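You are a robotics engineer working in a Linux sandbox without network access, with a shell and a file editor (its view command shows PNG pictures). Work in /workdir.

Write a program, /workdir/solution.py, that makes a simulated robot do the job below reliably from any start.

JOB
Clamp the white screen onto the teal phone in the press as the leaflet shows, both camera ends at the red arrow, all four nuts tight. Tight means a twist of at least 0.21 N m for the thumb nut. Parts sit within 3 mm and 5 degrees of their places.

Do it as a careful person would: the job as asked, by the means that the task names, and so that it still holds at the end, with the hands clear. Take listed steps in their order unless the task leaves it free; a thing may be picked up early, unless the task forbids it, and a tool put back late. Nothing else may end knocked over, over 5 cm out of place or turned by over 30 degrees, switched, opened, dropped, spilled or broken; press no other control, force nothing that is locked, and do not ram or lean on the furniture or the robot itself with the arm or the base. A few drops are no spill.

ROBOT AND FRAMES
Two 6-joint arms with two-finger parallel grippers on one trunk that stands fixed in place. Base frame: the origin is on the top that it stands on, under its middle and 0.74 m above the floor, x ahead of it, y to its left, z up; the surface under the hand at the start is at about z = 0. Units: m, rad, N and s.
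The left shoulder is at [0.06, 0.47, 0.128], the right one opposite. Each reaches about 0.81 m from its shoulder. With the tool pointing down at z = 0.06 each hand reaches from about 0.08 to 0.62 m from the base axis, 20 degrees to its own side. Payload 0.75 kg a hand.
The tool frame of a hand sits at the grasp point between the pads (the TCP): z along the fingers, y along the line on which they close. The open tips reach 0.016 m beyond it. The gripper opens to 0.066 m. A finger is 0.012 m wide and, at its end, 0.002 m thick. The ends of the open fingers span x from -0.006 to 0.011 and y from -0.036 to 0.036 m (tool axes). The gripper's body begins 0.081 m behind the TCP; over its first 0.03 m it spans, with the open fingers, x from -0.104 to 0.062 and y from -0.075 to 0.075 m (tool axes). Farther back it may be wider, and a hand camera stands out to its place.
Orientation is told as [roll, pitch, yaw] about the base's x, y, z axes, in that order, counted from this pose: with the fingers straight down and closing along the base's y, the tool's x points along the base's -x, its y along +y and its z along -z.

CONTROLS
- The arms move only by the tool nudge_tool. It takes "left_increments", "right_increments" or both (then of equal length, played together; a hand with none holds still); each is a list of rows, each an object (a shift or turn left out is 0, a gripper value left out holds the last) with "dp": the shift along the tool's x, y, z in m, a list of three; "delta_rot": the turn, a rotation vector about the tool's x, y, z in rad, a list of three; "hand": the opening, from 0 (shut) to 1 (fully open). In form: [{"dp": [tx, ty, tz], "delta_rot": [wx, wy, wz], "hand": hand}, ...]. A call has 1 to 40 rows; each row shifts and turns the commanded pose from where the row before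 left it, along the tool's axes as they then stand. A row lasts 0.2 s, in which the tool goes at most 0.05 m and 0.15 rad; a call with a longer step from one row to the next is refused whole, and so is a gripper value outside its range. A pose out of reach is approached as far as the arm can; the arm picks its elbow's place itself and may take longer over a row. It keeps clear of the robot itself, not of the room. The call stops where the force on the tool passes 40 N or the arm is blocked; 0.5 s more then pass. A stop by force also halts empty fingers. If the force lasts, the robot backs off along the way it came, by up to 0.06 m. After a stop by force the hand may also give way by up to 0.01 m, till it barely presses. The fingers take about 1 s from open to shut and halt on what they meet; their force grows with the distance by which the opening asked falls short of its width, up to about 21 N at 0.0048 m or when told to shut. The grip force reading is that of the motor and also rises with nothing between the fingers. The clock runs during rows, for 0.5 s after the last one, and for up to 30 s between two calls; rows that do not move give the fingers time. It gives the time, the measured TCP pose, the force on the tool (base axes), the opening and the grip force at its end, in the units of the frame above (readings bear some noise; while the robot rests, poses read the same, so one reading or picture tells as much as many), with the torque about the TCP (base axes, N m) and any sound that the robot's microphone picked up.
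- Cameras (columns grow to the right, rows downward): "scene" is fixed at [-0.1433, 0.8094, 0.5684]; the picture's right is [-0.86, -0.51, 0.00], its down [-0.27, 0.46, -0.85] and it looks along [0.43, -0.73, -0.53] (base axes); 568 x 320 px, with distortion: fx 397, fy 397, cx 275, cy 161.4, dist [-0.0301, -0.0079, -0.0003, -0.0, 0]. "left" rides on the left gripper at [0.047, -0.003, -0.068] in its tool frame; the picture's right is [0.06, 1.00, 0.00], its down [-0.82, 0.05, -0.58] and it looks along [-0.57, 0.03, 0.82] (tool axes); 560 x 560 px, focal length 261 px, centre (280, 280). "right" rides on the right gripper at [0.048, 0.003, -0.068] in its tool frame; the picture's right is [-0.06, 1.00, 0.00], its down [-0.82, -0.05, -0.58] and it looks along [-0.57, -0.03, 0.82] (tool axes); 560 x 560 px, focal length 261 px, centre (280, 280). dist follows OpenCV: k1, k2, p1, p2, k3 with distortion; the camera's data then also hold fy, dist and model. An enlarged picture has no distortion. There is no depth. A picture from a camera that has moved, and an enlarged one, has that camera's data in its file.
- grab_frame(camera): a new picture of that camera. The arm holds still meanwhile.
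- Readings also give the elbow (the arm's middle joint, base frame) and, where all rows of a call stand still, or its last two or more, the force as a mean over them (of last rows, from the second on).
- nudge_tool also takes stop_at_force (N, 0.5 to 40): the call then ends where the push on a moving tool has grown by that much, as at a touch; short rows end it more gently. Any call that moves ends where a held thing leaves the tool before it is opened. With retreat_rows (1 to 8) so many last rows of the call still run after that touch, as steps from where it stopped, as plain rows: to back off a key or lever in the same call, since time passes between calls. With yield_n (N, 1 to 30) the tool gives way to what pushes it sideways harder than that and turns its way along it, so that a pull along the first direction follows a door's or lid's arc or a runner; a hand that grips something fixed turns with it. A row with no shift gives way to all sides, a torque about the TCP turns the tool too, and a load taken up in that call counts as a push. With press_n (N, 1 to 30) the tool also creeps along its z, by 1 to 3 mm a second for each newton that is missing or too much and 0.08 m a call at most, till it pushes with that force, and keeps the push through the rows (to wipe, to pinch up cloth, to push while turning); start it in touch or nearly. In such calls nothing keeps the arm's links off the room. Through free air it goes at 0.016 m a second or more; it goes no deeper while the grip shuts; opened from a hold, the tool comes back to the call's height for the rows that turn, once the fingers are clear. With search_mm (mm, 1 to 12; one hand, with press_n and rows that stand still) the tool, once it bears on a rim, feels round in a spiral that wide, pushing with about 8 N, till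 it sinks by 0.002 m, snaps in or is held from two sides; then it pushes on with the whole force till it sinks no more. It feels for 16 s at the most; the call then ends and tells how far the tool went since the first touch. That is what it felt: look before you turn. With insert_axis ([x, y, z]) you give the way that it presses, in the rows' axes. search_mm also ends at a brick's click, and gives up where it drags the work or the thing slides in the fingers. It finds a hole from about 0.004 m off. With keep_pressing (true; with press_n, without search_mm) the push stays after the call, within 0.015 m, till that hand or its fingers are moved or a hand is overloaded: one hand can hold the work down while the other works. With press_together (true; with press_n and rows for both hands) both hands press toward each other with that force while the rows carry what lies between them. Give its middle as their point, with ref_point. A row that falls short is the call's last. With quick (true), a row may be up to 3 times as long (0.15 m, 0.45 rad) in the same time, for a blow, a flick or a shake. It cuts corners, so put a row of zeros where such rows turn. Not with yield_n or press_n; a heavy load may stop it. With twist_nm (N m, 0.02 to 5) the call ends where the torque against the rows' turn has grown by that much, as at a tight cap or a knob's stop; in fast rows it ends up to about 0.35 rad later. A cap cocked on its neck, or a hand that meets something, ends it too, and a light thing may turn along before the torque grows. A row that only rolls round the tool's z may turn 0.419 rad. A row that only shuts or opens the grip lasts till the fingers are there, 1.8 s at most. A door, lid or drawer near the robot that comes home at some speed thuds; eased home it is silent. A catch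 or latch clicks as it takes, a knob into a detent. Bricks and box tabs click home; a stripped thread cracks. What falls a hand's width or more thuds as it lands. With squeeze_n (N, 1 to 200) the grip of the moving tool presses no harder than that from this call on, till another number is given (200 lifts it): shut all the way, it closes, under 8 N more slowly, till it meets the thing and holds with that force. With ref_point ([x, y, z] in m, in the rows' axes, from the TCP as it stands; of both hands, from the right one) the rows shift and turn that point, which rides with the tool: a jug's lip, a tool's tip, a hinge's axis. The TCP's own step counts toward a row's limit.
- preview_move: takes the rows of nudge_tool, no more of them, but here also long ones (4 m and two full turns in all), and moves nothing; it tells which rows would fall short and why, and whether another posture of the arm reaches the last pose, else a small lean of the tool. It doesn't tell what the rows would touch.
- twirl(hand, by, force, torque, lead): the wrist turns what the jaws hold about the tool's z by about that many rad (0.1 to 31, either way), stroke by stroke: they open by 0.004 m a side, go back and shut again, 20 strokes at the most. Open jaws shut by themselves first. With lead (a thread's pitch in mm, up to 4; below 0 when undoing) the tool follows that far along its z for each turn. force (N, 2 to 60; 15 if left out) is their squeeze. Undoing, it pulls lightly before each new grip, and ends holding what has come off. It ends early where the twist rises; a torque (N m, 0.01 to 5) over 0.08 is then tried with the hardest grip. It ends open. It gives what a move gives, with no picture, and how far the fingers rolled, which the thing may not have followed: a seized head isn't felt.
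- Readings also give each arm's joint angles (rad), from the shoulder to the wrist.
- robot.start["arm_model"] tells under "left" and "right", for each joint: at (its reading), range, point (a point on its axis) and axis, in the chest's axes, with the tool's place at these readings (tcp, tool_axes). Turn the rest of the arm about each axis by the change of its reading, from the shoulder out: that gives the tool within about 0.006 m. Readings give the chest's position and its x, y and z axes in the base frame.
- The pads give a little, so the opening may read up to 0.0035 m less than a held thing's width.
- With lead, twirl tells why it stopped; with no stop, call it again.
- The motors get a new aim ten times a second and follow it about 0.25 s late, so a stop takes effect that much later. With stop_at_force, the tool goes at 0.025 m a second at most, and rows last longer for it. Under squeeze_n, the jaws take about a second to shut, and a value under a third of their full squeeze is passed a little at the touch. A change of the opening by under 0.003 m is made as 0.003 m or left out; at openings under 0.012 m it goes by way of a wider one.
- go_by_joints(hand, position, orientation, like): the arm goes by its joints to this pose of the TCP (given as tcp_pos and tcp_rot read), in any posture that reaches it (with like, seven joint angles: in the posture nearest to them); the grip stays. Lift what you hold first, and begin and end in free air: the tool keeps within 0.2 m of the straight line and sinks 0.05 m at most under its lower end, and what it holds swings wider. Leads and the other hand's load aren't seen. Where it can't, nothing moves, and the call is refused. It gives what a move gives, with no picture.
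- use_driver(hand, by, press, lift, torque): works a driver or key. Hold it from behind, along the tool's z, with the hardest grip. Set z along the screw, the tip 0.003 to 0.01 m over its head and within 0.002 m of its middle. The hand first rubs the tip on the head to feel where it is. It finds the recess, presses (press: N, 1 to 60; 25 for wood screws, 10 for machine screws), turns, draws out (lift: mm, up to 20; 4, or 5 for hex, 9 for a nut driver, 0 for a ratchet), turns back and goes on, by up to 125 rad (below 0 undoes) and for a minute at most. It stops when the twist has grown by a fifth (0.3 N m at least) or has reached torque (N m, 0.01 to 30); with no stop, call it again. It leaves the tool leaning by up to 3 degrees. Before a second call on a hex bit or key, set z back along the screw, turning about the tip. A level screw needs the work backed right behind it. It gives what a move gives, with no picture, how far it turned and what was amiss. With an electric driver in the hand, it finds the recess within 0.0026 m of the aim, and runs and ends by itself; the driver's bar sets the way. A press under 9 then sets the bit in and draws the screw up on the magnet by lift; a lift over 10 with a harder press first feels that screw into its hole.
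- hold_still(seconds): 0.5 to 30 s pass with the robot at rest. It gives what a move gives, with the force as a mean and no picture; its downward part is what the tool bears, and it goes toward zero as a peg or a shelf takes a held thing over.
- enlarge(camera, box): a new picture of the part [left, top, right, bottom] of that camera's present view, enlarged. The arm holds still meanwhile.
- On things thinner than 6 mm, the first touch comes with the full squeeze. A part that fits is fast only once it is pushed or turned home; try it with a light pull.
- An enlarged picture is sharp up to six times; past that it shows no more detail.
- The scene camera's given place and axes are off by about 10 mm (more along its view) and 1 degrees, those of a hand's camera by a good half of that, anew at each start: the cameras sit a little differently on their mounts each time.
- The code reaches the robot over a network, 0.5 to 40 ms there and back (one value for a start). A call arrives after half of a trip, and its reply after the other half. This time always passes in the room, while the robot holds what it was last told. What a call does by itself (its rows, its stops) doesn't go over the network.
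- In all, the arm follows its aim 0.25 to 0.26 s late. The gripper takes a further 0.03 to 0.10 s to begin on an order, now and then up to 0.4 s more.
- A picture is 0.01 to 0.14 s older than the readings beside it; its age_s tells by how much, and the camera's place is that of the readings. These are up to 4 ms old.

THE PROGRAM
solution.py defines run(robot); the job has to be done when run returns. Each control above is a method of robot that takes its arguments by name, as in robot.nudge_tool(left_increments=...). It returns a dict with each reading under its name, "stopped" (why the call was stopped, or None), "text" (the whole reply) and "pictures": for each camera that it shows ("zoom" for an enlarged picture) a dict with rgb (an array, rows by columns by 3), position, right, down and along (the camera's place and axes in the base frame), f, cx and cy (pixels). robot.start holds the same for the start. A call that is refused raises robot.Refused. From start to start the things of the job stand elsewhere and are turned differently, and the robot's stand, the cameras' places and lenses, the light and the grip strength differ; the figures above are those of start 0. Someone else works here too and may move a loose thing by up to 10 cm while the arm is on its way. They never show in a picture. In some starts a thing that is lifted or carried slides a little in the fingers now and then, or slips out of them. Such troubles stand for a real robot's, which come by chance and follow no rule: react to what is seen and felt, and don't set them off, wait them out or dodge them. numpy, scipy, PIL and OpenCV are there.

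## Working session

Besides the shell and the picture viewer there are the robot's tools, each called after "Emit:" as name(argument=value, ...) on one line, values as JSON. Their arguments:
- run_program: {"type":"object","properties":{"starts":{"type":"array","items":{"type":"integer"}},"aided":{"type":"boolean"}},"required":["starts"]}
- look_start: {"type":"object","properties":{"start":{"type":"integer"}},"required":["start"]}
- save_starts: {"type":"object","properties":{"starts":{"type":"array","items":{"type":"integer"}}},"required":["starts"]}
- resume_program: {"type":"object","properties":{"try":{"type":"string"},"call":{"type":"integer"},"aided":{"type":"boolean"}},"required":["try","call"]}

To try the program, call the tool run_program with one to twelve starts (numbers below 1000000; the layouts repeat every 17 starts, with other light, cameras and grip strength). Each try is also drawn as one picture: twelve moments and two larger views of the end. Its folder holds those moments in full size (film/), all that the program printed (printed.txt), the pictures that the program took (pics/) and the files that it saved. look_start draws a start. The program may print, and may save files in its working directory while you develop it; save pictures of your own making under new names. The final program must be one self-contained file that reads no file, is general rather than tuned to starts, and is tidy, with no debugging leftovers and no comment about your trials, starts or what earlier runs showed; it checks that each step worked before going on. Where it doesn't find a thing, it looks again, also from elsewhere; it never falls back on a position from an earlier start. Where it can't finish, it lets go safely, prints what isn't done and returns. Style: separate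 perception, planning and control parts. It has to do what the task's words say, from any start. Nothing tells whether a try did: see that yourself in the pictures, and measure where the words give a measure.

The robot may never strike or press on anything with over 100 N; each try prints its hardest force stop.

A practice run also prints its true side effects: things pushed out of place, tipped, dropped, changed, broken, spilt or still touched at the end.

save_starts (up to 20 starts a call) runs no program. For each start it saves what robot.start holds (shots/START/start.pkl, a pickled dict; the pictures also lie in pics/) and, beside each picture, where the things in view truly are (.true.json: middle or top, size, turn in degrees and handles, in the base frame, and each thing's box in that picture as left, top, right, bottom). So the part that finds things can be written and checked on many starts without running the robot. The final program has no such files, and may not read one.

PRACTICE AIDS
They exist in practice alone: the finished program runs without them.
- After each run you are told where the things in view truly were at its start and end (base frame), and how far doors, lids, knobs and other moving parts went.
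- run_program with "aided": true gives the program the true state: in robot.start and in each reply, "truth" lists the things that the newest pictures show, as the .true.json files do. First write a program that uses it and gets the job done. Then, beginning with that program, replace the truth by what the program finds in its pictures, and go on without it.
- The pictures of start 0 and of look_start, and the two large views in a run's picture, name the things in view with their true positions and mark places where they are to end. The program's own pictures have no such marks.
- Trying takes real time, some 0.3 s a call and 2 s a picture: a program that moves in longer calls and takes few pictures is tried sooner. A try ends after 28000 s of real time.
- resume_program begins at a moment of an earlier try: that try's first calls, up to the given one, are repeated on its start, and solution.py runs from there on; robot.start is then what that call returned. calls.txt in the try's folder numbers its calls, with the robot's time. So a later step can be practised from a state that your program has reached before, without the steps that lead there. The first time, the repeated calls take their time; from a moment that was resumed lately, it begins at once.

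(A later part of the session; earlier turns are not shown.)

```bash
cd /workdir && cat src/g_job.py
```

```text
# ======================================================================================
# The job
# ======================================================================================

LEAFLET_ORDER = (BLOCK, *FLATS, SLEEVE, PLATE, NUT)
OUTLOOKS = ((15, 360, 250, -5), (50, 380, 250, 0), (78, 330, 250, -10), (70, 160, 220, -20),
            (10, 160, 220, -20))
# Readings of the wrist's twist, which hold up to 0.07 N m of the joint's own friction.
SNUG, TIGHT, TIGHT_AIM = 0.18, 0.31, 0.40
SLIPPING = 24.3
PARKED = (-5, 250, 220, 0)
PRESS_VIEWS = ((230, 0.0, 0.0), (210, 1.3, 0.0), (210, 2.4, 0.1), (250, 0.0, 0.4),
               (210, -1.3, 0.0), (210, -2.4, 0.1), (190, 0.5, 0.2))
SEARCH_VIEWS = ((230, 0.0, 0.0), (210, 1.8, 0.0), (210, -1.8, 0.0))


class Job:
    def __init__(self, robot):
        start = robot.start
        self.lenses = {side: start["pictures"][side] for side in SHOULDERS}
        self.calibration = Calibration(
            {side: Linkage(shoulder) for side, shoulder in SHOULDERS.items()},
            {side: inv(tool_reading(start, side)) @ camera_reading(lens)
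             for side, lens in self.lenses.items()})
        self.world = World(self.calibration)
        self.planner = Planner(self.world)
        self.arms = {side: Arm(robot, side, self.calibration) for side in SHOULDERS}
        self.parked = set()
        self.arm = self.arms["left"]
        self.snug, self.tight = set(), set()
        self.unchecked = None

    # ---- Getting about and looking ----------------------------------------------------

    def use(self, side):
        """Makes this arm the working one, and takes the other out of its way."""
        for other in self.arms:
            if other != side:
                self.park(other)
        self.arm = self.arms[side]
        self.parked.discard(side)
        return self.arm

    def park(self, side):
        if side not in self.parked:
            self.arm = self.arms[side]
            self.travel(self.planner.outlook(side, *PARKED))
            self.parked.add(side)

    def travel(self, q, gap=None):
        arm = self.arm
        path = self.planner.route(arm.side, arm.q, q, max(arm.gap, gap or 0))
        if path is None:
            raise Trouble(f"the {arm.side} arm has no clear way")
        arm.follow(path, gap=gap)

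    def look(self, points=None):
        """A view, enlarged about these points of the base frame if any are given."""
        arm, box = self.arm, None
        if points is not None:
            lens = self.lenses[arm.side]
            seen = transform(inv(arm.tool() @ self.calibration.mount(arm.side)), points)
            pixels = seen[:, :2] / seen[:, 2:].clip(10) * lens["f"] + (lens["cx"], lens["cy"])
            full = lens["rgb"].shape[0]
            size = int(max(np.ptp(pixels, axis=0).max() + 40, full / 4))
            if size < 0.85 * full:
                corner = (pixels.min(0) + pixels.max(0) - size) / 2
                left, top = corner.clip(0, full - size).astype(int).tolist()
                box = [left, top, left + size, top + size]
        return self.world.prepare(arm.picture(box))

    def views_of(self, target, viewpoints=PRESS_VIEWS):
        """Takes the working arm round a point, and yields a view from each side it can get to."""
        arm, planner = self.arm, self.planner
        for viewpoint in viewpoints:
            q = planner.viewpoint(arm.side, target, *viewpoint)
            path = None if q is None else planner.route(arm.side, arm.q, q, WIDE_OPEN)
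            if path:
                arm.follow(path, gap=WIDE_OPEN)
                yield self.look()

    def views_of_press(self):
        return self.views_of(transform(self.calibration.press(), BASE.middle))

    def look_over_table(self, swing):
        """Views of the whole table from both hands, whose outlooks are swung by `swing` degrees."""
        world, views = self.world, []
        for side in self.arms:
            arm, own = self.use(side), []
            for bearing, *outlook in OUTLOOKS:
                self.travel(self.planner.outlook(side, bearing + swing, *outlook))
                own.append(arm.picture())
            world.table_colours[side] = table_colour_of(
                own, [self.calibration.camera(view) for view in own])
            for view in own[:3]:
                world.learn_mount(view)
            views += [world.prepare(view) for view in own]
        return views

    def survey(self):
        """Calibrates both arms against the press, and maps the table."""
        world, views = self.world, []
        for swing in (0, -16, -8):
            fresh = self.look_over_table(swing)
            views += fresh
            if world.has_press or world.find_press(fresh):
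                for view in [view for view in fresh if world.sight_press(view) is None]:
                    world.sight_press(view)
                world.find_arrow(views)
                if world.find_leaflet(views):
                    break
        if not world.has_press:
            raise Trouble("the press is not to be seen")
        for side in reversed(self.arms):
            self.use(side)
            for view in self.views_of_press():
                world.sight_press(view)
                views.append(view)
        if not world.find_arrow(views):
            raise Trouble("the press's red arrow is not to be seen")
        world.find_leaflet(views)
        world.find_mat(views)
        for kind in (PLATE, *FLATS, *SMALL):
            world.scan(views, kind)

    def close_look(self, part):
        """Measures how a loose part lies in an enlarged view; False if it is not there."""
        around = transform(part.place, part.kind.outline)
        if part.fallen():
            margin = max(9, part.kind.radius / 3)
            around = np.vstack([around + margin * way for way in (*np.eye(3), *-np.eye(3))])
        return self.world.examine(self.look(around), part)

    def take_stock(self, view, kind):
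        """Brings a kind and all small things up to date; what is new gets a close look."""
        world, known = self.world, list(self.world.parts)
        for other in filter(world.free_seats, dict.fromkeys((kind, *SMALL))):
            world.scan([view], other)
        new = [part for part in world.parts if part not in known]
        world.parts = [part for part in world.parts if part in known]
        for part in new:
            note("NEW", part.kind.name, part.place[:3, 3])
            if self.close_look(part) and (not part.fallen() or world.missing(part.kind)):
                world.parts.append(part)

    def find_fallen(self, view, kind):
        """Looks closer wherever a view suggests a fallen thing, and takes in the first found."""
        for place in self.world.suspects(view, kind):
            part = Part(kind, place)
            note("suspect", kind.name, place[:3, 3])
            if self.close_look(part) and self.world.adopt(part):
                if part.seat is not None and kind is not NUT:
                    self.unchecked = part
                return

    def search(self, kind):
        """Looks all over the table for a thing, first where such lay and under the hand."""
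        near = self.arm.tool()[:2, 3]
        spots = grid((60, 220, 380, 540), range(-560, 561, 160))
        spots = [*(part.place[:2, 3] for part in self.world.forgotten if part.kind is kind), near,
                 *spots[np.argsort(norm(spots - near, axis=1))]]
        self.world.forgotten = []
        for viewpoint, spot in [*itertools.product(SEARCH_VIEWS[:1], spots[:5]),
                                *itertools.product(SEARCH_VIEWS[1:], spots[:1]),
                                *itertools.product(SEARCH_VIEWS[:1], spots[5:]),
                                *itertools.product(SEARCH_VIEWS[1:2], spots[1:])]:
            self.use("left" if spot[1] > 0 else "right")
            for view in self.views_of(np.r_[spot, 0], [viewpoint]):
                note("search", kind.name, spot)
                self.take_stock(view, kind)
                if self.world.missing(kind):
                    self.find_fallen(view, kind)
            if not self.world.missing(kind):
                return
        raise Trouble(f"a {kind.name} is nowhere to be seen")

    def check_press(self):
        """Finds the press again after work that may have shifted it."""
        self.calibration.loosen_press(2, 0.012)
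        for k, view in enumerate(self.views_of_press()):
            before = self.calibration.press()  # DEV
            if self.world.sight_press(view) is not None:
                note("check press", error(self.calibration.press(), before), truth("base"))
                return
            self.calibration.loosen_press(5 * 1.6 ** k, 0.04 * 1.2 ** k)
        raise Trouble("the press is no longer to be seen")

    def drag_press(self, side, grasp, places):
        """Takes the bare press by a stud and draws it through these poses."""
        arm = self.use(side)
        self.travel(arm.joints(raised(places[0] @ grasp, 45)), STUD_OPEN)
        arm.glide(self.press_from_here() @ grasp, 6.0)
        arm.set_gap(0, squeeze_n=200)
        with suppress(Stopped):
            arm.haul([place @ grasp for place in places[1:]])
        arm.relax()
        arm.set_gap(STUD_OPEN)
        self.calibration.loosen_press(4, 0.07, min(
            places, key=lambda place: norm((place @ grasp - arm.tool())[:2, 3])))
        arm.lift(45)
        self.check_press()

    def draw_in_press(self):
        """Slides the press a little toward the arms while one of its studs is hard to reach."""
        home = self.calibration.press()
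        for _ in range(4):
            plan = self.planner.drag(home)
            note("stretch", self.planner.stretch(self.calibration.press(), home), error(self.calibration.press(), home), plan and (plan[0], len(plan[2])))
            if plan is None:
                return
            try:
                self.drag_press(*plan)
            except Trouble as trouble:
                self.recover(trouble)
                self.check_press()

    # ---- Taking and putting -----------------------------------------------------------

    def take(self, plan):
        """Picks the plan's part up; False if it turned out to lie elsewhere."""
        arm, world, part = self.arm, self.world, plan.part
        kind, grip, planned = part.kind, GRIPS[part.kind], part.place
        opening = breadth(kind, inv(plan.grasp)) + grip.spare

        def as_planned():
            change = to_twist(inv(planned) @ part.place)
            note("change", change[:3], np.degrees(change[3:]))
            room = self.planner.clearance(footed(kind, part.place, plan.grasp), opening, [part])
            return (part in world.parts and room > 0
                    and norm(change[:3]) < 12 and norm(change[3:]) < 0.3)

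        rise = rise_over(kind, part.place)
        self.travel(arm.joints(raised(part.place @ plan.grasp, rise)), WIDE_OPEN)
        self.take_stock(self.look(), kind)
        if part.fallen() and not self.close_look(part):
            world.parts.remove(part)
        if not as_planned():
            return False
        ready = min(kind.top(part.place) - tips_of(part.place @ plan.grasp) + 10, rise)
        arm.glide(raised(part.place @ plan.grasp, ready))
        if not self.close_look(part):
            world.parts.remove(part)
        if not as_planned():
            arm.lift(rise - ready + 10)
            return False
        target = part.place @ plan.grasp
        arm.set_gap(opening)
        if norm((arm.tool() - target)[:2, 3]) > 2.0:
            arm.glide(raised(target, ready - 5))
        for _ in range(3):
            arm.glide(target, 6.0)
            miss = (inv(target) @ arm.tool())[:3, 3]
            if -2.2 < miss[2] < 2.5 and (kind is not NUT or abs(miss[0]) < 1.2):
                break
        note("take", kind.name, "at", part.place[:3, 3], "err", error(arm.tool(), target))
        hold = inv(arm.tool()) @ part.place
        arm.set_gap(0, squeeze_n=grip.squeeze)
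        if not self.grips(kind, hold):
            raise Trouble(f"the fingers did not close on the {kind.name}")
        hold[1, 3] = inv(plan.grasp)[1, 3]
        part.hold, arm.load = hold, grip.weight
        arm.lift(rise)
        self.check_hold()
        return True

    def grips(self, kind, hold=None):
        """Whether the fingers stand as far apart as they should on a thing."""
        widths = [GRIPS[kind].width] + ([] if hold is None else [breadth(kind, hold)])
        return min(widths) - 5 < self.arm.gap < max(widths) + 2.5

    def check_hold(self):
        """Measures how the carried part sits in the fingers."""
        part = self.world.carried()
        before, around = part.hold, transform(self.arm.tool() @ part.hold, part.kind.outline)
        if not self.grips(part.kind, part.hold) or not any(
                self.world.sight_held(self.look(points)) for points in (around, None)):
            raise Trouble(f"the {part.kind.name} is not as it should be in the fingers")
        if part.hold[:3, 2] @ before[:3, 2] < 0:
            raise Trouble(f"the {part.kind.name} is the other way up than it seemed")
        note("hold", error(part.hold, before), "gap", self.arm.gap, "SLID" if norm((part.hold - before)[:3, 3]) > 2 else "")

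    def release(self):
        part = self.world.carried()
        self.arm.load = 0.0
        self.arm.relax()
        self.arm.set_gap(breadth(part.kind, part.hold) + 7)
        part.hold = None

    def put_down(self, goal):
        """Sets the carried part down on the table."""
        arm, part = self.arm, self.world.carried()
        kind, rise = part.kind, rise_over(part.kind, goal)
        target = goal @ inv(part.hold)
        self.travel(arm.joints(raised(target, rise)))
        with suppress(Trouble):
            self.check_hold()
            target = goal @ inv(part.hold)
        arm.glide(raised(target, 12))
        arm.glide(raised(target, -1), 4.0, touching=True)
        place = arm.tool() @ part.hold
        part.place = kind.set_at(np.r_[kind.foot(place)[:2], kind.bottom(goal)],
                                 at_rest(kind, place[:3, :3]))
        note("put down", kind.foot(part.place), part.place[2, :3], error(arm.tool(), target))
        self.release()
        arm.lift(rise)

    def dislodge(self, part, side, tool, way):
        """Presses the shut fingertips on a part and slides it along a way."""
        arm, before = self.use(side), part.place
        self.travel(arm.joints(raised(tool, 45)), WIDE_OPEN)
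        if not self.close_look(part):
            return
        tool = shifted(tool, part.kind.foot(part.place) - part.kind.foot(before))
        arm.set_gap(0)
        arm.approach(raised(tool, 5), 1.5)
        with suppress(Stopped):
            for share in np.linspace(0, 1, int(norm(way) / 6) + 2):
                arm.follow([arm.joints(shifted(raised(tool, -4), share * way))], touching=True)
                lag = (tool - arm.tool())[:3, 3] + share * way
< truncated lines 322-434 >
...ing = best_of([sighting, world.sight(
                    view, kind, [raised(seat, height) for height in heights],
                    spread(2.5, 2.5, min(0.15, 5 / kind.radius), kind.spin(3)), [part])])
            note("RESULT", kind.name, show(sighting), sighting and error(sighting.place, seat))
            if sighting:
                yield inv(seat) @ sighting.place

    def settle(self, part):
        """Pushes a fitted part home where it stands proud; one that is out of its seat is loose."""
        kind, grip, spots = part.kind, GRIPS[part.kind], GRIPS[part.kind].pushes
        for pushes_left in reversed(range({SLEEVE: 1, PLATE: 3}.get(kind, 4))):
            offset = None
            for offset in itertools.islice(self.inspections(part), 2):
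                proud = (transform(offset, spots) - spots)[:, 2]
                astray = norm(offset[:2, 3]) > 2.8 or kind.period and abs(yaw_of(offset)) > 0.08
                if not astray and proud.max() < (7 if kind is SLEEVE else 2.2):
                    self.unchecked = None
                    return
            if offset is None:
                self.world.parts.remove(part)
                break
            place = self.world.place_of(part) @ offset
            if astray or not pushes_left or kind is PLATE and proud.min() > grip.entry - 4:
                part.place, part.seat = settled(kind, place), None
                break
            self.push(transform(place, spots[proud.argmax()]), proud.max(), part)
        self.unchecked = None
        raise Trouble(f"the {kind.name} is not in its seat")

    def push(self, point, depth, part):
        """Pushes a point of a part down with the shut fingertips."""
        choice = self.planner.push(point, [part])
        if choice is None:
            return
        arm, tool = self.use(choice[0]), choice[1]
        note("PUSH", point, depth)
        self.travel(arm.joints(raised(tool, 45)), 0)
        arm.glide(raised(tool, 5))
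        with suppress(Stopped):
            arm.glide(raised(tool, -depth - (10 if part.kind is PLATE else 6)), 3.0, touching=True)
        note("pushed", error(arm.tool(), tool))
        arm.glide(raised(tool, 45))
        arm.set_gap(WIDE_OPEN)

    # ---- The nuts ---------------------------------------------------------------------

    def start_nut(self, seat):
        """Sets the carried nut on its stud and turns it until the thread holds it."""
        arm, nut, press = self.arm, self.world.carried(), self.calibration.press()
        turning = self.planner.turning(arm.side, raised(press @ seat, GRIPS[NUT].entry))
        if turning is None:
            raise Trouble("the hand has no room to turn the nut")
        tool, low, high = turning
        wound_back = tool @ level_pose(0, 0, 0, low)
        seat = level_pose(*seat[:3, 3], yaw_of(inv(press) @ wound_back @ nut.hold))
        for _ in range(3):
            target = self.line_up(seat)
            arm.glide(raised(target, GRIPS[NUT].entry - 5), 3.0, touching=True)
            note("down", error(arm.tool(), target))
            if (arm.tool() - target)[2, 3] > GRIPS[NUT].entry + 5:
                raise Trouble("something is in the nut's way")
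            nut.seat = raised(seat, GRIPS[NUT].entry)
            arm.roll(high - arm.q[5])
            arm.glide(raised(arm.tool(), 5), 3.0, touching=True)
            self.check_hold()
            offset = (arm.tool() @ nut.hold - press @ seat)[:3, 3]
            note("started", offset, truth("nut", arm.tool()[:3, 3]))
            if offset[2] < GRIPS[NUT].entry + 0.3 and norm(offset[:2]) < 6:
                nut.place = levelled(arm.tool() @ nut.hold)
                return self.release()
            nut.seat = None
            arm.lift(12)
        raise Trouble("the nut does not take the thread")

    def straddle(self, nut, stroke):
        """Sets the open fingers round a nut on its stud, with room for a stroke if there is any.

        A snug nut is taken with the middle of the pads, any other on the hand's axis. Returns
        the angle by which the hand can then turn.
        """
        arm, world = self.arm, self.world
        arm.set_gap(NUT_OPEN)
        turning = self.planner.turning(arm.side, world.place_of(nut))
        if turning is None:
            raise Trouble("the hand has no room to turn the nut")
        _, low, high = turning
        start = max(low, min(arm.q[5], high - stroke))
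        astray = (nut.place - arm.tool())[:3, 3] * (1, 1, 0)
        if norm(astray) > 4:
            arm.glide(shifted(arm.tool(), astray), 4.0)
        arm.roll(start - arm.q[5])
        setback, sag = pose((-PAD_CENTRE, 0, 1) if nut in self.snug else (0, 0, 0)), 0.0
        for _ in range(4):
            if not any(world.sight_nut(self.look(points), nut)
                       for points in (transform(nut.place, NUT.outline), None)):
                raise Trouble("the nut is not to be seen on its stud")
            target = min((nut.place @ grasp @ setback for grasp in grasps(NUT, 0, 0)),
                         key=lambda tool: abs(arm.joints(tool)[5] - start - 0.1))
            miss = (arm.tool() - target)[:3, 3]
            note("nut", "z %.2f" % nut.place[2, 3], miss, truth("nut", nut.place[:3, 3]))
            if norm(miss[:2]) < 1.5 and -1.8 < miss[2] < 2.0:
                break
            arm.glide(raised(target, sag), 4.0)
            arm.relax()
            below = (target - arm.tool())[2, 3]
            sag = min(sag + 0.7 * below, 4) if miss[2] < 0 < below else 0
        arm.roll(arm.joints(target)[5] - arm.q[5])
        return high - arm.q[5]

    def tighten(self, room):
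        """Turns the gripped nut on in steps until it is tight or the pads slip on it.

        Returns the highest twist that lasted over two steps.
        """
        arm = self.arm
        end, step, narrowest, twists, most = arm.q[5] + room, 0.04, arm.gap, [0.0], 0.0
        while arm.q[5] < end and most < TIGHT_AIM and SLIPPING < arm.gap < narrowest + 0.75:
            arm.roll(step, PITCH)
            if not self.grips(NUT):
                raise Trouble("the nut has slipped from the fingers")
            twists.append(arm.twist())
            most, narrowest = max(most, np.mean(twists[-2:])), min(narrowest, arm.gap)
            step = 0.035 if twists[-1] > SNUG else min(1.5 * step, 0.13)
            if most > SNUG:
                end = min(end, arm.q[5] + (1.0 if most < TIGHT else 0.25))
            note("twist %.2f idle 0 q6 %.3f gap %.1f" % (twists[-1], arm.q[5], arm.gap), truth("nut", arm.tool()[:3, 3]))
        return most

    def fasten(self, nut):
        """Spins a started nut down with a light grip, and tightens it with the hardest."""
        arm = self.arm

        def free_turn():
            return 0 if nut in self.snug else max(nut.seat[2, 3] - NUT_SEAT - 0.6, 0) / PITCH * TURN
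        for _ in range(20):
            room = self.straddle(nut, 2.0 if nut in self.snug else free_turn() + 3.5)
            spinning = free_turn() > 1
            arm.set_gap(0, squeeze_n=11 if spinning else 200)
            if not self.grips(NUT):
                raise Trouble("the fingers did not close on the nut")
            if spinning:
                with suppress(Stopped):
                    arm.roll(min(room, free_turn()), PITCH, twist_nm=0.1)
                continue
            twist = self.tighten(room)
            arm.relax()
            note("TWIST", twist)
            if twist > SNUG:
                self.snug.add(nut)
            if twist >= TIGHT:
                self.tight.add(nut)
                arm.set_gap(NUT_OPEN)
                arm.lift(25)
                return self.check_press()
        raise Trouble("the nut does not get tight")

    def go_to_nut(self, nut):
        """Brings an open hand down round a nut on its stud."""
        for _ in range(2):
            place = self.world.place_of(nut)
            side = self.planner.turner(place)
            if side is None:
                raise Trouble("no arm has room to turn the nut")
            arm = self.use(side)
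            tool, low, high = self.planner.turning(side, place)
            tool = tool @ level_pose(0, 0, 0, max(low, min(0, high - 3.5)))
            self.travel(arm.joints(raised(tool, 25)), NUT_OPEN + 6)
            if self.world.sight_nut(self.look(transform(place, NUT.outline)), nut):
                arm.glide(shifted(tool, (nut.place - place)[:3, 3]), 6.0)
                return arm.relax()
            self.check_press()
        self.world.parts.remove(nut)
        raise Trouble("a nut is missing from its stud")

    # ---- The order of work ------------------------------------------------------------

    def let_go(self):
        """Sets down what the working hand carries, if it can, and lifts the open hand clear."""
        arm, world, part = self.arm, self.world, self.world.carried()
        if part:
            with suppress(Trouble):
                arm.shut()
        for _ in range(3):
            if world.carried() and part.seat is None and arm.gap > 3:
                with suppress(Trouble):
                    place = arm.tool() @ part.hold
                    arm.lift(max(rise_over(part.kind, np.eye(4)) + 15 - place[2, 3], 5), 6.0)
                    goal = self.planner.resting_place(arm.side, part, arm.tool())
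                    if goal is not None:
                        return self.put_down(goal)
        if world.carried():
            part.place, part.hold, arm.load = arm.tool() @ part.hold, None, 0.0
            if part.seat is None and arm.gap < 3:
                world.parts.remove(part)
        with suppress(Trouble):
            arm.relax()
            arm.set_gap(arm.gap + 8)
            arm.lift(max(130 - arm.tool()[2, 3], 10))

    def recover(self, trouble):
        note("TROUBLE", trouble)
        print(f"Trying again: {trouble}.")
        self.let_go()

    def fit_one(self, kind, seats):
        """Brings one thing of a kind to one of these seats, or a step nearer to that."""
        plan = self.planner.fitting(self.world.loose(kind), seats)
        if plan is None:
            for part in self.world.loose(kind):
                slide = self.planner.slide(part, seats)
                note("SLIDE", slide and (slide[0], slide[1][:3, 3], slide[2]))
                if slide:
                    self.dislodge(part, *slide)
                    break
            self.world.forget(kind)
            raise Trouble(f"no arm can bring a {kind.name} to its seat")
        note("PLAN", kind.name, plan.side, "cost %.2f" % plan.cost, "tilt %.0f" % np.degrees(np.pi - tilt_of(plan.grasp)), "seat" if plan.seat is not None else "table", plan.goal[:2, 3])
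        self.planner.failures.append((plan.side, plan.part.place @ plan.grasp))
        self.use(plan.side)
        if (kind is PLATE and plan.seat is not None
                and not overlaps(kind, plan.part.place, plan.goal)):
            # The carried plate will hide the press, so that is measured beforehand.
            self.travel(self.arm.joints(raised(plan.goal @ plan.grasp, 45)), WIDE_OPEN)
            self.calibration.loosen_press(2, 0.01)
            if self.world.sight_press(self.look()) is None:
                self.check_press()
        if self.take(plan):
            if plan.seat is None:
                self.put_down(plan.goal)
            elif kind is NUT:
                self.start_nut(plan.seat)
                self.fasten(plan.part)
            else:
                self.fit(plan.seat)
            self.planner.failures.pop()
            checkpoint(self)

    def advance(self, kind):
        """Does the next thing that the parts of a kind need."""
        world = self.world
        if self.unchecked:
            self.settle(self.unchecked)
            checkpoint(self)
        elif world.missing(kind):
            self.search(kind)
        elif kind is NUT:
            self.advance_nuts()
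        else:
            self.fit_one(kind, world.free_seats(kind))

    def done(self, kind):
        if kind is NUT:
            return len(self.tight) == 4
        return not self.unchecked and not self.world.free_seats(kind)

    def advance_nuts(self):
        """Does the next thing that the nuts need."""
        world, press = self.world, self.calibration.press()
        slack = [nut for nut in world.fitted(NUT) if nut not in self.tight]
        seats = [seat for seat in world.free_seats(NUT) if self.planner.turner(press @ seat)]
        if slack:
            self.go_to_nut(slack[0])
            self.fasten(slack[0])
        elif seats:
            self.fit_one(NUT, seats)
        else:
            raise Trouble("a stud is out of both arms' reach")

    def complete(self, kind):
        """Works on the parts of a kind until they are done, recovering from what goes wrong."""
        misses = 0
        for _ in range(16 + 7 * len(seats_of(kind))):
            if self.done(kind):
                return
            fitted = len(self.world.fitted()) + len(self.tight) - bool(self.unchecked)
            try:
                self.advance(kind)
            except Trouble as trouble:
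                misses += 1
                if misses == 8:
                    raise
                self.recover(trouble)
                if misses % 2 == 0:
                    with suppress(Trouble):
                        self.check_press()
                if misses == 4:
                    self.world.forget(kind)
            if len(self.world.fitted()) + len(self.tight) - bool(self.unchecked) > fitted:
                misses = 0
        if not self.done(kind):
            raise Trouble("the work does not get on")

    def work(self):
        if not self.world.has_press:  # DEV
            self.survey()
            checkpoint(self)
        if not self.world.fitted():  # DEV
            self.draw_in_press()
        for kind in LEAFLET_ORDER:
            self.complete(kind)
        self.tight.clear()  # Each nut may have eased the others, so all are gone over again.
        self.complete(NUT)
        for side in self.arms:
            self.park(side)
        note("DONE")

    def give_up(self):
        """Lets go, takes the hands clear as far as that can be done, and tells what is left."""
        self.let_go()
        for side in self.arms:
            with suppress(Trouble):
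                self.park(side)
        for kind in LEAFLET_ORDER:
            if self.world.free_seats(kind):
                print(f"Not done: {len(self.world.free_seats(kind))} x {kind.name} not fitted.")
        if self.unchecked:
            print(f"Not done: the last {self.unchecked.kind.name} is not checked in its seat.")
        if not self.done(NUT):
            print(f"Not done: {4 - len(self.tight)} of the 4 nuts not found tight.")


def run(robot):
    job = Job(robot)
    try:
        job.work()
    except Exception as trouble:
        print(f"Giving up: {trouble}.")
        job.give_up()
    else:
        print("Done: the press is loaded and all four nuts are tight.")
```

```bash
cd /workdir && sed -n 305,440p src/g_job.py
```

```text
        note("put down", kind.foot(part.place), part.place[2, :3], error(arm.tool(), target))
        self.release()
        arm.lift(rise)

    def dislodge(self, part, side, tool, way):
        """Presses the shut fingertips on a part and slides it along a way."""
        arm, before = self.use(side), part.place
        self.travel(arm.joints(raised(tool, 45)), WIDE_OPEN)
        if not self.close_look(part):
            return
        tool = shifted(tool, part.kind.foot(part.place) - part.kind.foot(before))
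        arm.set_gap(0)
        arm.approach(raised(tool, 5), 1.5)
        with suppress(Stopped):
            for share in np.linspace(0, 1, int(norm(way) / 6) + 2):
                arm.follow([arm.joints(shifted(raised(tool, -4), share * way))], touching=True)
                lag = (tool - arm.tool())[:3, 3] + share * way
                note("slide", share * way, lag)
                if norm(lag[:2]) > 14:
                    break
        part.place = shifted(part.place, (arm.tool() - tool)[:3, 3] * (1, 1, 0))
        arm.lift(45)
        self.check_press()

    # ---- Fitting ----------------------------------------------------------------------

    def press_from_here(self):
        """The press's pose as the hand's camera has it, or as last measured if it is hidden."""
        view = self.look()
        press = self.world.sight_press(view)
        note("press", press is not None and error(press, self.calibration.press()))
        if press is None and not self.world.hides_press(view):
            raise Trouble("the press is not where it was")
        return self.calibration.press() if press is None else press

    def stud_from_here(self, seat):
        """The press's pose as the hand's camera has the stud under a seat, or else all of it."""
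        whole = self.world.sight_press(self.look())
        place = (self.calibration.press() if whole is None else whole) @ seat
        press = self.world.sight_stud(self.look(transform(place, NUT.outline)), seat)
        note("stud", press is not None and error(press @ seat, place), whole is not None)
        if press is None and whole is None:
            raise Trouble("the press is not where it was")
        return whole if press is None else press

    def check_fit(self, seat):
        """Makes sure that the carried part can go into its seat as it is held."""
        part = self.world.carried()
        tool = footed(part.kind, self.calibration.press() @ seat, inv(part.hold))
        if self.planner.clearance(tool, self.arm.gap) < -1.0:
            raise Trouble(f"as the {part.kind.name} is held, the fingers do not fit into the press")
        if part.kind is NUT and (norm(part.hold[:2, 3]) > 2.8 or tilt_of(part.hold) < np.pi - 0.06):
            raise Trouble("the nut sits askew in the fingers")

    def line_up(self, seat):
        """Brings the carried part close over its seat; returns the tool's pose with it seated."""
        arm, part = self.arm, self.world.carried()
        kind, grip = part.kind, GRIPS[part.kind]
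        press, entry = self.calibration.press(), max(grip.entry, -grip.tips)
        aside = pose((-15 if kind is NUT else 0, 0, 0))
        self.check_fit(seat)
        over = raised(press @ seat @ inv(part.hold), rise_over(kind, seat))
        self.travel(arm.joints(over @ aside))
        note("arrived", error(arm.tool(), raised(press @ seat @ inv(part.hold), rise_over(kind, seat)) @ aside), "bend", arm.q[2] - 0.196)
        self.check_hold()
        if kind is NUT:
            press = self.stud_from_here(seat)
        elif kind is not PLATE:
            arm.glide(raised(self.press_from_here() @ seat @ inv(part.hold), entry + 11))
            press = self.press_from_here()
            self.check_hold()
        self.check_fit(seat)
        target = press @ seat @ inv(part.hold)
        note("ready", error(arm.tool(), target), part.hold[:3, 3])
        arm.approach(raised(target, entry + 4), 1.0)
        note("above", error(arm.tool(), target))
        return target

    def lay_in(self, seat):
        """Lowers a flat part between the blocks until the fingertips meet what lies under it."""
        arm, target = self.arm, self.line_up(seat)
        arm.glide(raised(target, max(seat[2, 3] - tips_of(target), 0) + 0.5), 4.0, touching=True)
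        note("down", error(arm.tool(), target))

    def slide_in(self, seat):
        """Lowers a block into its pocket, or a sleeve or the plate onto the studs."""
        arm, kind = self.arm, self.world.carried().kind
        entry = GRIPS[kind].entry

        def height():
            return (arm.tool() - target)[2, 3]
        for _ in range(3):
            target = self.line_up(seat)
            arm.glide(raised(target, entry - 9), 3.0, touching=True)
            note("try", error(arm.tool(), target))
            if height() < entry - 2.5 or arm.feel_in(3, 6):
                note("in", error(arm.tool(), target))
                if height() > 1.5:
                    arm.glide(raised(target, -1), 4.0, touching=True)
                note("down", error(arm.tool(), target))
                if height() > 1.8 and kind is PLATE:
                    arm.feel_in(3, 6)
                    note("felt", error(arm.tool(), target))
                return
            arm.lift(entry + 14 - height())
        raise Trouble(f"the {kind.name} does not go into its seat")

    def fit(self, seat):
        """Puts the carried part into its seat, and sees to it that it lies there."""
        part = self.world.carried()
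        (self.lay_in if part.kind in FLATS else self.slide_in)(seat)
        self.release()
        part.seat, self.unchecked = seat, part
        self.calibration.loosen_press(0.5, 0.004)
        self.arm.lift(rise_over(part.kind, seat))

    def inspections(self, part):
        """Yields a fitted part's pose in its seat's frame, as one view after another has it."""
        world, kind = self.world, part.kind
        here = [] if kind is PLATE else [self.look()]
        for view in itertools.islice(itertools.chain(here, self.views_of_press()), 4):
            press = self.calibration.press() if kind is PLATE else world.sight_press(view)
            if press is None:
                self.calibration.loosen_press(3, 0.03)
                continue
            seat = press @ part.seat
            sighting = world.sight(view, kind, [seat], spread(1, 1, 0.015, kind.spin(1)), [part])
            if sighting is None or sighting.support < 0.8:
                heights = np.linspace(0, GRIPS[kind].entry, 3)
                sighting = best_of([sighting, world.sight(
                    view, kind, [raised(seat, height) for height in heights],
                    spread(2.5, 2.5, min(0.15, 5 / kind.radius), kind.spin(3)), [part])])
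            note("RESULT", kind.name, show(sighting), sighting and error(sighting.place, seat))
            if sighting:
                yield inv(seat) @ sighting.place
```

```bash
cd /workdir && cat src/e_planning.py
```

```text
# ======================================================================================
# Planning
# ======================================================================================

WIDE_OPEN, NUT_OPEN, STUD_OPEN = 66.0, 40.0, 30.0
EASY_REACH, HARD_REACH = 562, 573
EASY_SHIFT, MOST_SHIFT, MOST_TURN = 41, 46, 0.38
TRAVEL_HEIGHT = 72.0
TILTS = np.radians([0, 6, -6, 12, -12, 18, -18, 24, -24, 30, -30])
STEEPEST_TILTS = np.radians([43, -37])


@dataclass
class Grip:
    """How a kind is held.

    `spots` are the places between the pads with the way the hand faces, `tips` the height of
    the fingertips over the thing's bottom, `spare` how much wider than the thing the fingers
    open, and `entry` how far over its seat it first meets what guides it in. `pushes` are the
    places on its top where a fingertip can push it home. The `weight` is in newtons.
    """
    width: float
    spots: list
    tips: float
    spare: float
    squeeze: float
    entry: float
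    pushes: np.ndarray
    weight: float = 0.0


def flat_grip(kind):
    walls = BASE_TOP - POCKET_DEPTH + BLOCK_HEIGHT
    pushes = [(60, 0), (-60, 0), (0, 27), (0, -27)] if kind is BEZEL else grid((-42, 42), (-18, 18))
    return Grip(58, [(0, 0, 0), (0, 0, np.pi)], -5.0, 8, 12, walls - seats_of(kind)[0][2, 3],
                at_height(pushes, kind.height))


GRIPS = {
    BLOCK: Grip(24, [(8, 0, 0), (8, 0, np.pi), (0, 8, np.pi / 2), (0, 8, -np.pi / 2)],
                11.0, 14, 200, POCKET_DEPTH, at_height([(9, 9), (9, -8), (-8, 9)], BLOCK_HEIGHT)),
    SLEEVE: Grip(17.9, [(0, 0, k * TURN / 12) for k in range(12)], 10.0, 16, 200,
                 STUD_TOP - BASE_TOP, at_height([(0, 0)], SLEEVE_HEIGHT)),
    NUT: Grip(27, [(0, 0, (k + 0.5) * TURN / 12) for k in range(12)], 3.5, 14, 200,
              STUD_TOP - NUT_SEAT, at_height([(0, 0)], NUT_HEIGHT)),
    PLATE: Grip(20.5, [(0, 0, 0), (0, 0, np.pi)], 18.5, 20, 200, STUD_TOP - PLATE_SEAT,
                at_height(grid((-62, 62), (-42, 42)), PLATE_THICKNESS), 6.0),
    **{kind: flat_grip(kind) for kind in FLATS},
}


def grasps(kind, tilt, ahead=PAD_CENTRE):
    """The tool's poses in a thing's frame that hold it with this tilt, `ahead` of the axis."""
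    grip = GRIPS[kind]
    contact = (ahead, 0, FINGER_TIP - min(kind.height - grip.tips, 14) / 2)
    for x, y, facing in grip.spots:
        axes = tool_axes(facing, tilt)
        height = grip.tips - tips_of(pose(rotation=axes))
        yield pose((*((x, y) - (axes @ contact)[:2]), height), axes)


def tipped_grasps(part, tilt):
    """The tool's poses in a tipped part's frame that hold it deep and level."""
    kind, place = part.kind, part.place
    if abs(place[2, 2]) < 0.66:
        facings = np.arctan2(place[1, 2], place[0, 2]) + np.arange(4) * TURN / 4
    else:
        facings = [yaw_of(place) + facing for _, _, facing in GRIPS[kind].spots]
    heart = transform(place, HEAD_MIDDLE if kind is NUT else kind.middle)
    contact = (PAD_CENTRE, 0, FINGER_TIP - (8.5 if kind is BLOCK else 4))
    for facing in facings:
        axes = tool_axes(facing, tilt)
        tool = pose(heart - axes @ contact, axes)
        yield inv(place) @ raised(tool, max(0, kind.bottom(place) + 2 - tips_of(tool)))


def breadth(kind, hold):
    """How wide a thing is between the fingers when it has this pose in the tool's frame."""
    return np.ptp(transform(hold, kind.shape.corners)[:, 1]) if kind in SMALL else GRIPS[kind].width


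def tips_of(tool):
    """The height of the lowest fingertip's corner."""
    return transform(tool, finger_corners(0, 1))[:, 2].min()


def rise_over(kind, place):
    """How far over a pose a thing travels; the higher, the more its weight makes the arm sag."""
    return max(TRAVEL_HEIGHT + 2.5 * GRIPS[kind].weight - kind.bottom(place), 25)


def footed(kind, place, grasp):
    """The tool's pose on a thing, raised so that the fingertips clear what the thing lies on."""
    tool = place @ grasp
    return raised(tool, max(0, kind.bottom(place) + 2 - tips_of(tool)))


def turns_of(kind, place):
    """All poses in which a thing looks as it does at `place`."""
    count = round(TURN / kind.period) if kind.period else 12
    return [place @ level_pose(0, 0, 0, k * TURN / count) for k in range(count)]


def dragged(press, stud, way):
    """Where the press slides when one of its studs is drawn a short way over the table."""
    arm, friction_radius = press[:2, :2] @ stud[:2], 95.0
    turn = (arm[0] * way[1] - arm[1] * way[0]) / (friction_radius ** 2 + arm @ arm)
    shift = way - turn * np.array([-arm[1], arm[0]])
    return level_pose(*press[:2, 3] + shift, 0, yaw_of(press) + turn)


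@contextmanager
def supposing(part, place):
    """Lets the plans made meanwhile take a part to lie at this pose."""
    before, part.place = part.place, place
    yield
    part.place = before


def box_points(x0, x1, half_y, z0, z1):
    return np.array(list(itertools.product(np.linspace(x0, x1, 4), np.linspace(-half_y, half_y, 5),
                                           np.linspace(z0, z1, 3))))


def finger_points():
    """Points all over the hull of one shut finger."""
    sections = finger_corners(0, 1).reshape(3, 4, 3)[:, [0, 1, 3, 2]]
    points = []
    for back in (0, 3, 6, 10, 14, 19, 24, 30, 38, 48, 60, 75):
        share = np.interp(back, (0, 38, 75), (0, 1, 2))
        k = min(int(share), 1)
        ring = sections[k] + (share - k) * (sections[k + 1] - sections[k])
        for start, end in zip(ring, np.roll(ring, 1, 0)):
            points += list(np.linspace(start, end, int(norm(end - start) / 6) + 2)[:-1])
    return np.array(points)


FINGER_POINTS = finger_points()
BODY_POINTS = np.vstack([box_points(-35, 35, 75, -130, -81), box_points(-104, -30, 30, -111, -81),
                         box_points(-130, -30, 30, -165, -105), box_points(30, 62, 24, -111, -58),
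                         box_points(-40, 40, 40, -230, -130)])
BODY_MARGIN = 8.0


@dataclass
class Transfer:
    """One arm takes a part with `grasp`, the tool's pose in the part, to the pose `goal`.

    With `seat` given, that is the goal in the press's frame; otherwise it lies on the table.
    """
    cost: float
    side: str
    part: Part
    grasp: np.ndarray
    goal: np.ndarray
    seat: np.ndarray = None


class Planner:
    """Chooses arms, grasps and ways that are within reach and clear of everything known."""

    def __init__(self, world):
        self.world, self.calibration = world, world.calibration
        self.failures = []

    def clearance(self, tool, gap, without=(), carried=None):
        """The least distance of the hand, and of what it carries, from the things around."""
        finger = FINGER_POINTS + (0, gap / 2, 0)
        points = [finger, finger * (1, -1, 1), BODY_POINTS]
        margins = [np.zeros(2 * len(finger)), np.full(len(BODY_POINTS), BODY_MARGIN)]
        if carried:
            points.append(transform(carried.hold, carried.kind.outline))
            margins.append(np.zeros(len(carried.kind.outline)))
        points, margins = transform(tool, np.vstack(points)), np.concatenate(margins)
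        least = 30.0
        for kind, place in self.world.things(without):
            local = transform(inv(place), points)
            near = ((norm(local[:, :2], axis=1) < kind.radius + 30)
                    & (local[:, 2] < kind.height + 30))
            if near.any():
                least = min(least, (kind.shape.distance(local[near]) - margins[near]).min())
        return least

    def strain(self, side, tool):
        """How awkward a pose is for an arm; infinite when it cannot be had."""
        q = self.calibration.joints(side, tool)
        if q is None or (q < Linkage.LOW + 0.1).any() or (q > Linkage.HIGH - 0.1).any():
            return np.inf
        bend = q[2] - Linkage.ELBOW_BEND
        if bend < 0.25 or q[4] < 0.3:
            return np.inf
        return 14 * max(0, 0.9 - bend) ** 2 + 0.04 * q[5] ** 2 + max(0, abs(q[5]) - 2.5)

    def descent_cost(self, side, tool, rise, gap, without):
        """The cost of coming straight down to a pose from `rise` above it."""
        cost = max(self.strain(side, raised(tool, height)) for height in (0, rise))
        if cost == np.inf:
            return cost
        room = self.clearance(tool, gap, without)
        if room < 1.0 or self.clearance(raised(tool, rise), WIDE_OPEN, without) < 1.0:
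            return np.inf
        body = transform(tool, BODY_POINTS)
        if body[:, 2].min() < BODY_MARGIN or tips_of(tool) < abs(tool[2, 1]) * gap / 2 - 2:
            return np.inf
        from_stand = STAND.shape.distance(body).min()
        repeats = sum(norm(to_twist(inv(tool) @ failed) * (1, 1, 1, 100, 100, 100)) < 15
                      for other, failed in self.failures if other == side)
        crowding = 0.25 * max(0, 4.5 - room) ** 2 + max(0, 35 - from_stand) ** 2 / 80
        return cost + crowding + 1.5 * repeats

    def push(self, point, without):
        """The arm and tool pose that best set the shut fingertips on a point, or None."""
        options = []
        for side, tilt, k in itertools.product(SHOULDERS, TILTS, range(8)):
            axes = tool_axes(k * TURN / 8, tilt)
            tool = pose(point - axes @ (PAD_CENTRE, 0, FINGER_TIP), axes)
            cost = self.descent_cost(side, tool, 45, 0, without) + 10 * tilt ** 2
            options.append((cost, side, tool))
        cost, side, tool = min(options, key=lambda option: option[0])
        return (side, tool) if cost < np.inf else None

    def transfer(self, parts, goals, tilts=TILTS):
        """The best way to bring any of these parts to any of these poses, or None."""
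        kind = parts[0].kind
        grip, best, known = GRIPS[kind], None, {}
        ahead = 1.2 if kind is NUT else PAD_CENTRE

        def cost_at(side, place, grasp, gap, without):
            tool = footed(kind, place, grasp)
            key = side, (tool.round(2) + 0.0).tobytes()
            if key not in known:
                known[key] = self.descent_cost(side, tool, rise_over(kind, place), gap, without)
            return known[key] * (1 + grip.weight / 4)

        offsets = (0, 14, -14, 28, -28) if kind in FLATS and parts[0].fallen() else (0,)
        for offset, tilt in itertools.product(offsets, tilts):
            leaning = 6 * tilt ** 2 + abs(offset) / 10
            if best and best.cost < leaning:
                continue
            for side, grasp in itertools.product(SHOULDERS, grasps(kind, tilt, ahead)):
                grasp = shifted(grasp, (offset, 0, 0))
                take, part = min(((cost_at(side, p.place, grasp, grip.width + grip.spare, [p]), p)
                                  for p in parts), key=lambda entry: entry[0])
                if take == np.inf:
                    continue
                for goal in (turn for goal in goals for turn in turns_of(kind, goal)):
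                    cost = leaning + take + cost_at(side, goal, grasp, grip.width + 6, [part])
                    if cost < (best.cost if best else np.inf):
                        best = Transfer(cost, side, part, grasp, goal)
        return best

    def fitting(self, parts, seats):
        """The next transfer toward a seat, or None; what has fallen goes first."""
        for part in parts:
            if part.fallen():
                plan = self.righting(part) if part.tipped() else self.seating([part], seats)
                if plan:
                    return plan
        parts = [part for part in parts if not part.fallen()]
        return self.seating(parts, seats) if parts else None

    def seating(self, parts, seats):
        """A transfer straight to a seat, or to a handier place on the table; or None."""
        press = self.calibration.press()
        goals = [press @ seat for seat in seats]
        tilts = TILTS[:1] if parts[0].kind is NUT else TILTS
        direct = self.transfer(parts, goals, tilts)
        if direct is None or direct.cost > 1.6:
            inner_first = sorted(parts, key=lambda part: abs(part.place[1, 3]))
            moves = (self.hand_over(part, goals, tilts) for part in inner_first)
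            by_table = next(filter(None, moves), None)
            if by_table and (direct is None or by_table.cost + 1.5 < direct.cost):
                return by_table
        if direct:
            direct.seat = inv(press) @ direct.goal
        return direct

    def tippings(self, part, tilts):
        """Transfers, best first, that take a tipped part with the first tilt of a pair and set it
        down with the second, which turns it toward upright if the two differ."""
        kind, place, options = part.kind, part.place, []
        spots = {side: np.vstack([self.free_spots(part, (x, share * shoulder[1]), 45)[:1]
                                  for x, share in ((200, 0.1), (220, 0.4), (260, 0.8), (320, 0.7))])
                 for side, shoulder in SHOULDERS.items()}
        for side, (first, last) in itertools.product(SHOULDERS, tilts):
            for grasp in tipped_grasps(part, first):
                turned, width = tool_axes(0, last) @ grasp[:3, :3].T, breadth(kind, inv(grasp))
                take = self.descent_cost(side, place @ grasp, rise_over(kind, place),
                                         width + GRIPS[kind].spare, [part])
                if take == np.inf or first != last and turned[2, 2] < min(place[2, 2] + 0.6, 0.9):
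                    continue
                for spot, k in itertools.product(spots[side], range(6)):
                    goal = kind.set_at(np.r_[spot, 0], rot_z(k * TURN / 6) @ turned)
                    put = self.descent_cost(side, goal @ grasp, rise_over(kind, goal), width + 7,
                                            [part])
                    inward = 1 - goal[:2, 2] @ unit(spot - SHOULDERS[side][:2])
                    if put < np.inf:
                        cost = take + put + inward + abs(first)
                        options.append(Transfer(cost, side, part, grasp, goal))
        return sorted(options, key=lambda option: option.cost)

    def righting(self, part):
        """A transfer that turns a tipped part a quarter toward upright, or else one to a place
        where that can be done; or None."""
        steep = STEEPEST_TILTS, STEEPEST_TILTS[::-1]
        direct = next(iter(self.tippings(part, steep)), None)
        if direct is None or direct.cost > 5:
            for move in self.tippings(part, [(tilt, tilt) for tilt in TILTS])[:90:3]:
                with supposing(part, part.kind.set_at(part.kind.foot(move.goal),
                                                      at_rest(part.kind, move.goal[:3, :3]))):
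                    if not part.tipped() or any(way.cost < 4 for way in self.tippings(part, steep)):
                        return move
        return direct

    def slide(self, part, seats):
        """How the shut fingertips, pressed on a part that no arm can take, slide it to where one
        can. Returns the arm, the tool's pose and the way to go, or None."""
        kind, foot = part.kind, part.kind.foot(part.place)
        resting = kind.set_at(foot, at_rest(kind, part.place[:3, :3]))
        spots = (at_height([foot[:2]], kind.top(part.place)) if part.tipped()
                 else transform(part.place, GRIPS[kind].pushes))

        def rooms(place, way=0):
            return self.world.room_at(transform(place, kind.outline) + way, [part])

        def awkwardness(way):
            reach = min(norm((foot + way - shoulder)[:2]) for shoulder in SHOULDERS.values())
            return 0.3 * max(reach - 500, 0) - rooms(resting, way).clip(max=40).mean()

        needed = min(rooms(part.place).min(), 0.5) - 1.5
        for length in (20, 35, 50, 70, 100):
            ways = [way for way in at_height(circle(length, 24), 0)
                    if rooms(resting, way).min() > -2
                    and all(rooms(part.place, share * way).min() > needed
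                            for share in np.arange(1, 0, -5 / length))]
            for way in sorted(ways, key=awkwardness)[:3]:
                with supposing(part, shifted(resting, way)):
                    plan = self.fitting([part], seats)
                low_and_ahead = spots[np.argmax(spots @ (unit(way) - (0, 0, 4)))]
                choice = plan and plan.cost < 6 and self.push(low_and_ahead, [part])
                if choice and self.descent_cost(choice[0], shifted(choice[1], way), 45, 0,
                                                [part]) < np.inf:
                    return *choice, way
        return None

    def turning(self, side, place):
        """The tool's pose on a nut with the last joint at zero, and the range in which that joint
        can turn there; None if this arm cannot work the nut."""
        tool = levelled(place) @ next(grasps(NUT, 0, 0))
        q = self.calibration.joints(side, tool)
        if q is None:
            return None
        tool = tool @ level_pose(0, 0, 0, -q[5])
        if self.strain(side, raised(tool, rise_over(NUT, place))) == np.inf:
            return None
        angles, without = np.linspace(-2.62, 2.62, 21), [BASE, *self.world.parts]
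        free = [self.clearance(tool @ level_pose(0, 0, 0, angle), NUT_OPEN, without) > 2
                for angle in angles]
        runs = [list(run) for clear, run in itertools.groupby(range(21), free.__getitem__) if clear]
        longest = max(runs, key=len, default=[])
        return (tool, angles[longest[0]], angles[longest[-1]]) if len(longest) > 6 else None

    def turner(self, place):
        """The arm that works a nut at this pose best, or None."""
        able = [side for side in SHOULDERS if self.turning(side, place)]
        return min(able, key=lambda side: norm(place[:2, 3] - SHOULDERS[side][:2]), default=None)

    def stretch(self, press, home):
        """How far the arms have to reach for the farthest stud of the press at this pose, with
        tolls where that is hard and where the press is shifted or turned far from `home`."""
        studs, away = transform(press, at_height(STUD * CORNERS, 0)), inv(home) @ press
        reach = np.min([norm((studs - self.calibration.shoulder(side))[:, :2], axis=1)
                        for side in SHOULDERS], axis=0).max()
        shift, turn = norm(away[:2, 3]), abs(yaw_of(away))
        beyond = reach - HARD_REACH, shift - EASY_SHIFT, shift - MOST_SHIFT, turn - MOST_TURN
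        return reach + np.maximum(beyond, 0) @ (2, 1.5, 20, 2000)

    def room_round_press(self, press):
        """How far the press at this pose would be from the other things."""
        outlines = np.vstack([transform(inv(press) @ place, kind.outline)
                              for kind, place in self.world.things([BASE])])
        return BASE.shape.distance(outlines * (1, 1, 0)).min()

    def stud_grasp(self, places, stud):
        """The arm and the grasp in the press's frame that hold a stud at these poses, or None.

        It is best drawn by the face of a pad, and across the arm rather than along it.
        """
        options = []
        for side, tilt, k in itertools.product(SHOULDERS, TILTS[::2] * -1, range(12)):
            axes = tool_axes(k * TURN / 12, tilt)
            grasp = pose(stud - axes @ (PAD_CENTRE, 0, FINGER_TIP - 7), axes)
            cost = sum(self.descent_cost(side, place @ grasp, 45, STUD_OPEN, [BASE])
                       for place in places)
            first, last = places[0] @ grasp, places[-1] @ grasp
            way, outward = (last - first)[:3, 3], (first[:3, 3] - SHOULDERS[side]) / 450
            cost += (abs(way @ first[:3, 0]) + abs(way @ outward) * norm(outward) ** 3) / norm(way)
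            options.append((cost + 6 * tilt ** 2, side, grasp))
        cost, side, grasp = min(options, key=lambda option: option[0])
        return (side, grasp) if cost < 12 else None

    def drag(self, home):
        """How to drag the bare press by a stud so that all its studs come within easy reach.

        Returns the arm, its grasp and the poses that the press passes through, or None if
        nothing is to be gained.
        """
        press, options = self.calibration.press(), []
        present = self.stretch(press, home)
        if present < EASY_REACH:
            return None
        for corner, way in itertools.product(CORNERS, circle(4, 48)):
            stud, places = np.r_[STUD * corner, BASE_TOP + 14], [press]
            for _ in range(20):
                places = [*places, dragged(places[-1], stud, way)]
                cost = max(self.stretch(places[-1], home), EASY_REACH - 16) + 0.3 * len(places)
                if cost < present - 2:
                    options.append((cost, stud, places))
        needed = min(15, self.room_round_press(press) - 2)
        for _, stud, places in sorted(options, key=lambda option: option[0]):
            if all(self.room_round_press(place) > needed for place in places[::-3]):
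                choice = self.stud_grasp((press, places[-1]), stud)
                if choice:
                    return *choice, places
        return None

    def free_spots(self, part, near, room=22):
        """Places on the table with this much room all round a part, nearest first."""
        spots = grid(range(120, 500, 20), range(-420, 421, 20))
        spots = spots[np.argsort(norm(spots - near, axis=1))]
        points = at_height(spots, 1)
        rooms = np.min([
            kind.shape.distance(transform(inv(raised(place, -kind.bottom(place))), points))
            for kind, place in self.world.things([part])], axis=0)
        return spots[rooms > part.kind.radius + room]

    def resting_place(self, side, part, tool):
        """Where an arm can set down the part it holds: where it lay before, or in a free place."""
        kind = part.kind
        rotation = at_rest(kind, (tool @ part.hold)[:3, :3])
        spots = self.free_spots(part, 0.7 * tool[:2, 3] + 0.3 * np.array(SHOULDERS[side][:2]))
        goals = [kind.set_at(np.r_[spot, 0], rotation) for spot in spots[:60:3]]
        if not part.fallen():
            goals.insert(0, levelled(part.place, kind.rest))
        for goal in goals:
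            if self.descent_cost(side, footed(kind, goal, inv(part.hold)), rise_over(kind, goal),
                                 breadth(kind, part.hold) + 7, ()) < 3:
                return goal
        return None

    def hand_over(self, part, goals, tilts):
        """A transfer to a spot on the table from which an arm reaches a goal well."""
        yaws, best = np.arange(4) * TURN / 8 if part.kind not in (NUT, SLEEVE) else (0,), None
        for near in ((200, 0), (200, -70), (200, 70), (300, -260), (300, 260)):
            for spot, yaw in itertools.product(self.free_spots(part, near)[:1], yaws):
                first = self.transfer([part], [level_pose(*spot, 0, yaw)])
                if first is None or best and first.cost > best.cost:
                    continue
                with supposing(part, first.goal):
                    second = self.transfer([part], goals, tilts)
                if second and (best is None or first.cost + second.cost < best.cost):
                    first.cost += second.cost
                    best = first
            if best and best.cost < 0.6:
                break
        return best

    def route(self, side, start, end, gap):
        """Joint angles along a clear way from one posture to another, or None."""
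        linkage = self.calibration.linkages[side]

        def leg(a, b):
            heights = [linkage.forward(q)[2, 3] for q in (a, b)]
            travel = max(abs(b - a).max() / 0.09, abs(b - a)[0] / 0.06, 1)
            path = []
            for share in np.linspace(0, 1, int(np.ceil(travel)) + 1)[1:]:
                q = a + share * (b - a)
                tool = linkage.forward(q)
                sag = np.interp(share, (0, 1), heights) - tool[2, 3]
                level = linkage.inverse(raised(tool, sag)) if sag > 0 else None
                path.append(q if level is None else level)
            return path

        def lifted(q, height):
            tool = linkage.forward(q)
            inward = np.r_[linkage.shoulder[:2] - tool[:2, 3], 0] / 600
            for pull in range(0, 200, 20):
                higher = linkage.inverse(shifted(raised(tool, height), pull * inward))
                if higher is not None and higher[2] > 0.55:
                    return higher
            return q

        def room(q):
            return self.clearance(self.calibration.tool(side, q), gap, (), self.world.carried())

        needed = min(8.0, room(start) - 1, room(end) - 1)
        turn = np.clip((start[0] + end[0]) / 2, -1, 1)
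        drawn_in = pose(linkage.shoulder + rot_z(turn) @ (260, 0, 90), tool_axes(turn))
        inner = linkage.inverse(drawn_in)
        for stops in ([], *([lifted(start, h), lifted(end, h)] for h in (35, 90)),
                      [lifted(start, 50), inner, lifted(end, 50)]):
            stops = [start, *stops, end]
            path = [q for a, b in zip(stops, stops[1:]) for q in leg(a, b)]
            if all(room(q) >= needed for q in path):
                return path
        return None

    def viewpoint(self, side, target, distance, swing=0.0, tilt=0.0):
        """Joint angles at which the camera sees a point below its fingertips, or None.

        The hand faces away from its shoulder, but for `swing`.
        """
        away = np.subtract(target, SHOULDERS[side])
        eye = self.calibration.mount(side)[:3, 3]
        for more, ahead in itertools.product((0, 0.2, 0.4), (0.22, 0.4)):
            axes = tool_axes(np.arctan2(away[1], away[0]) + swing, tilt + more)
            sight_line = distance * np.array([-np.sin(ahead), 0, np.cos(ahead)])
            tool = pose(target - axes @ (eye + sight_line), axes)
            if self.strain(side, tool) < np.inf and self.clearance(tool, WIDE_OPEN) > 15:
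                return self.calibration.joints(side, tool)
        return None

    def outlook(self, side, bearing, radius, height, tilt):
        """Joint angles with the tool at a bearing toward the other arm, in degrees like `tilt`."""
        turn = np.radians(bearing if side == "right" else -bearing)
        spot = (*SHOULDERS[side][:2], height) + rot_z(turn) @ (radius, 0, 0)
        tool = pose(spot, tool_axes(turn, np.radians(tilt)))
        return self.calibration.linkages[side].inverse(tool)
```

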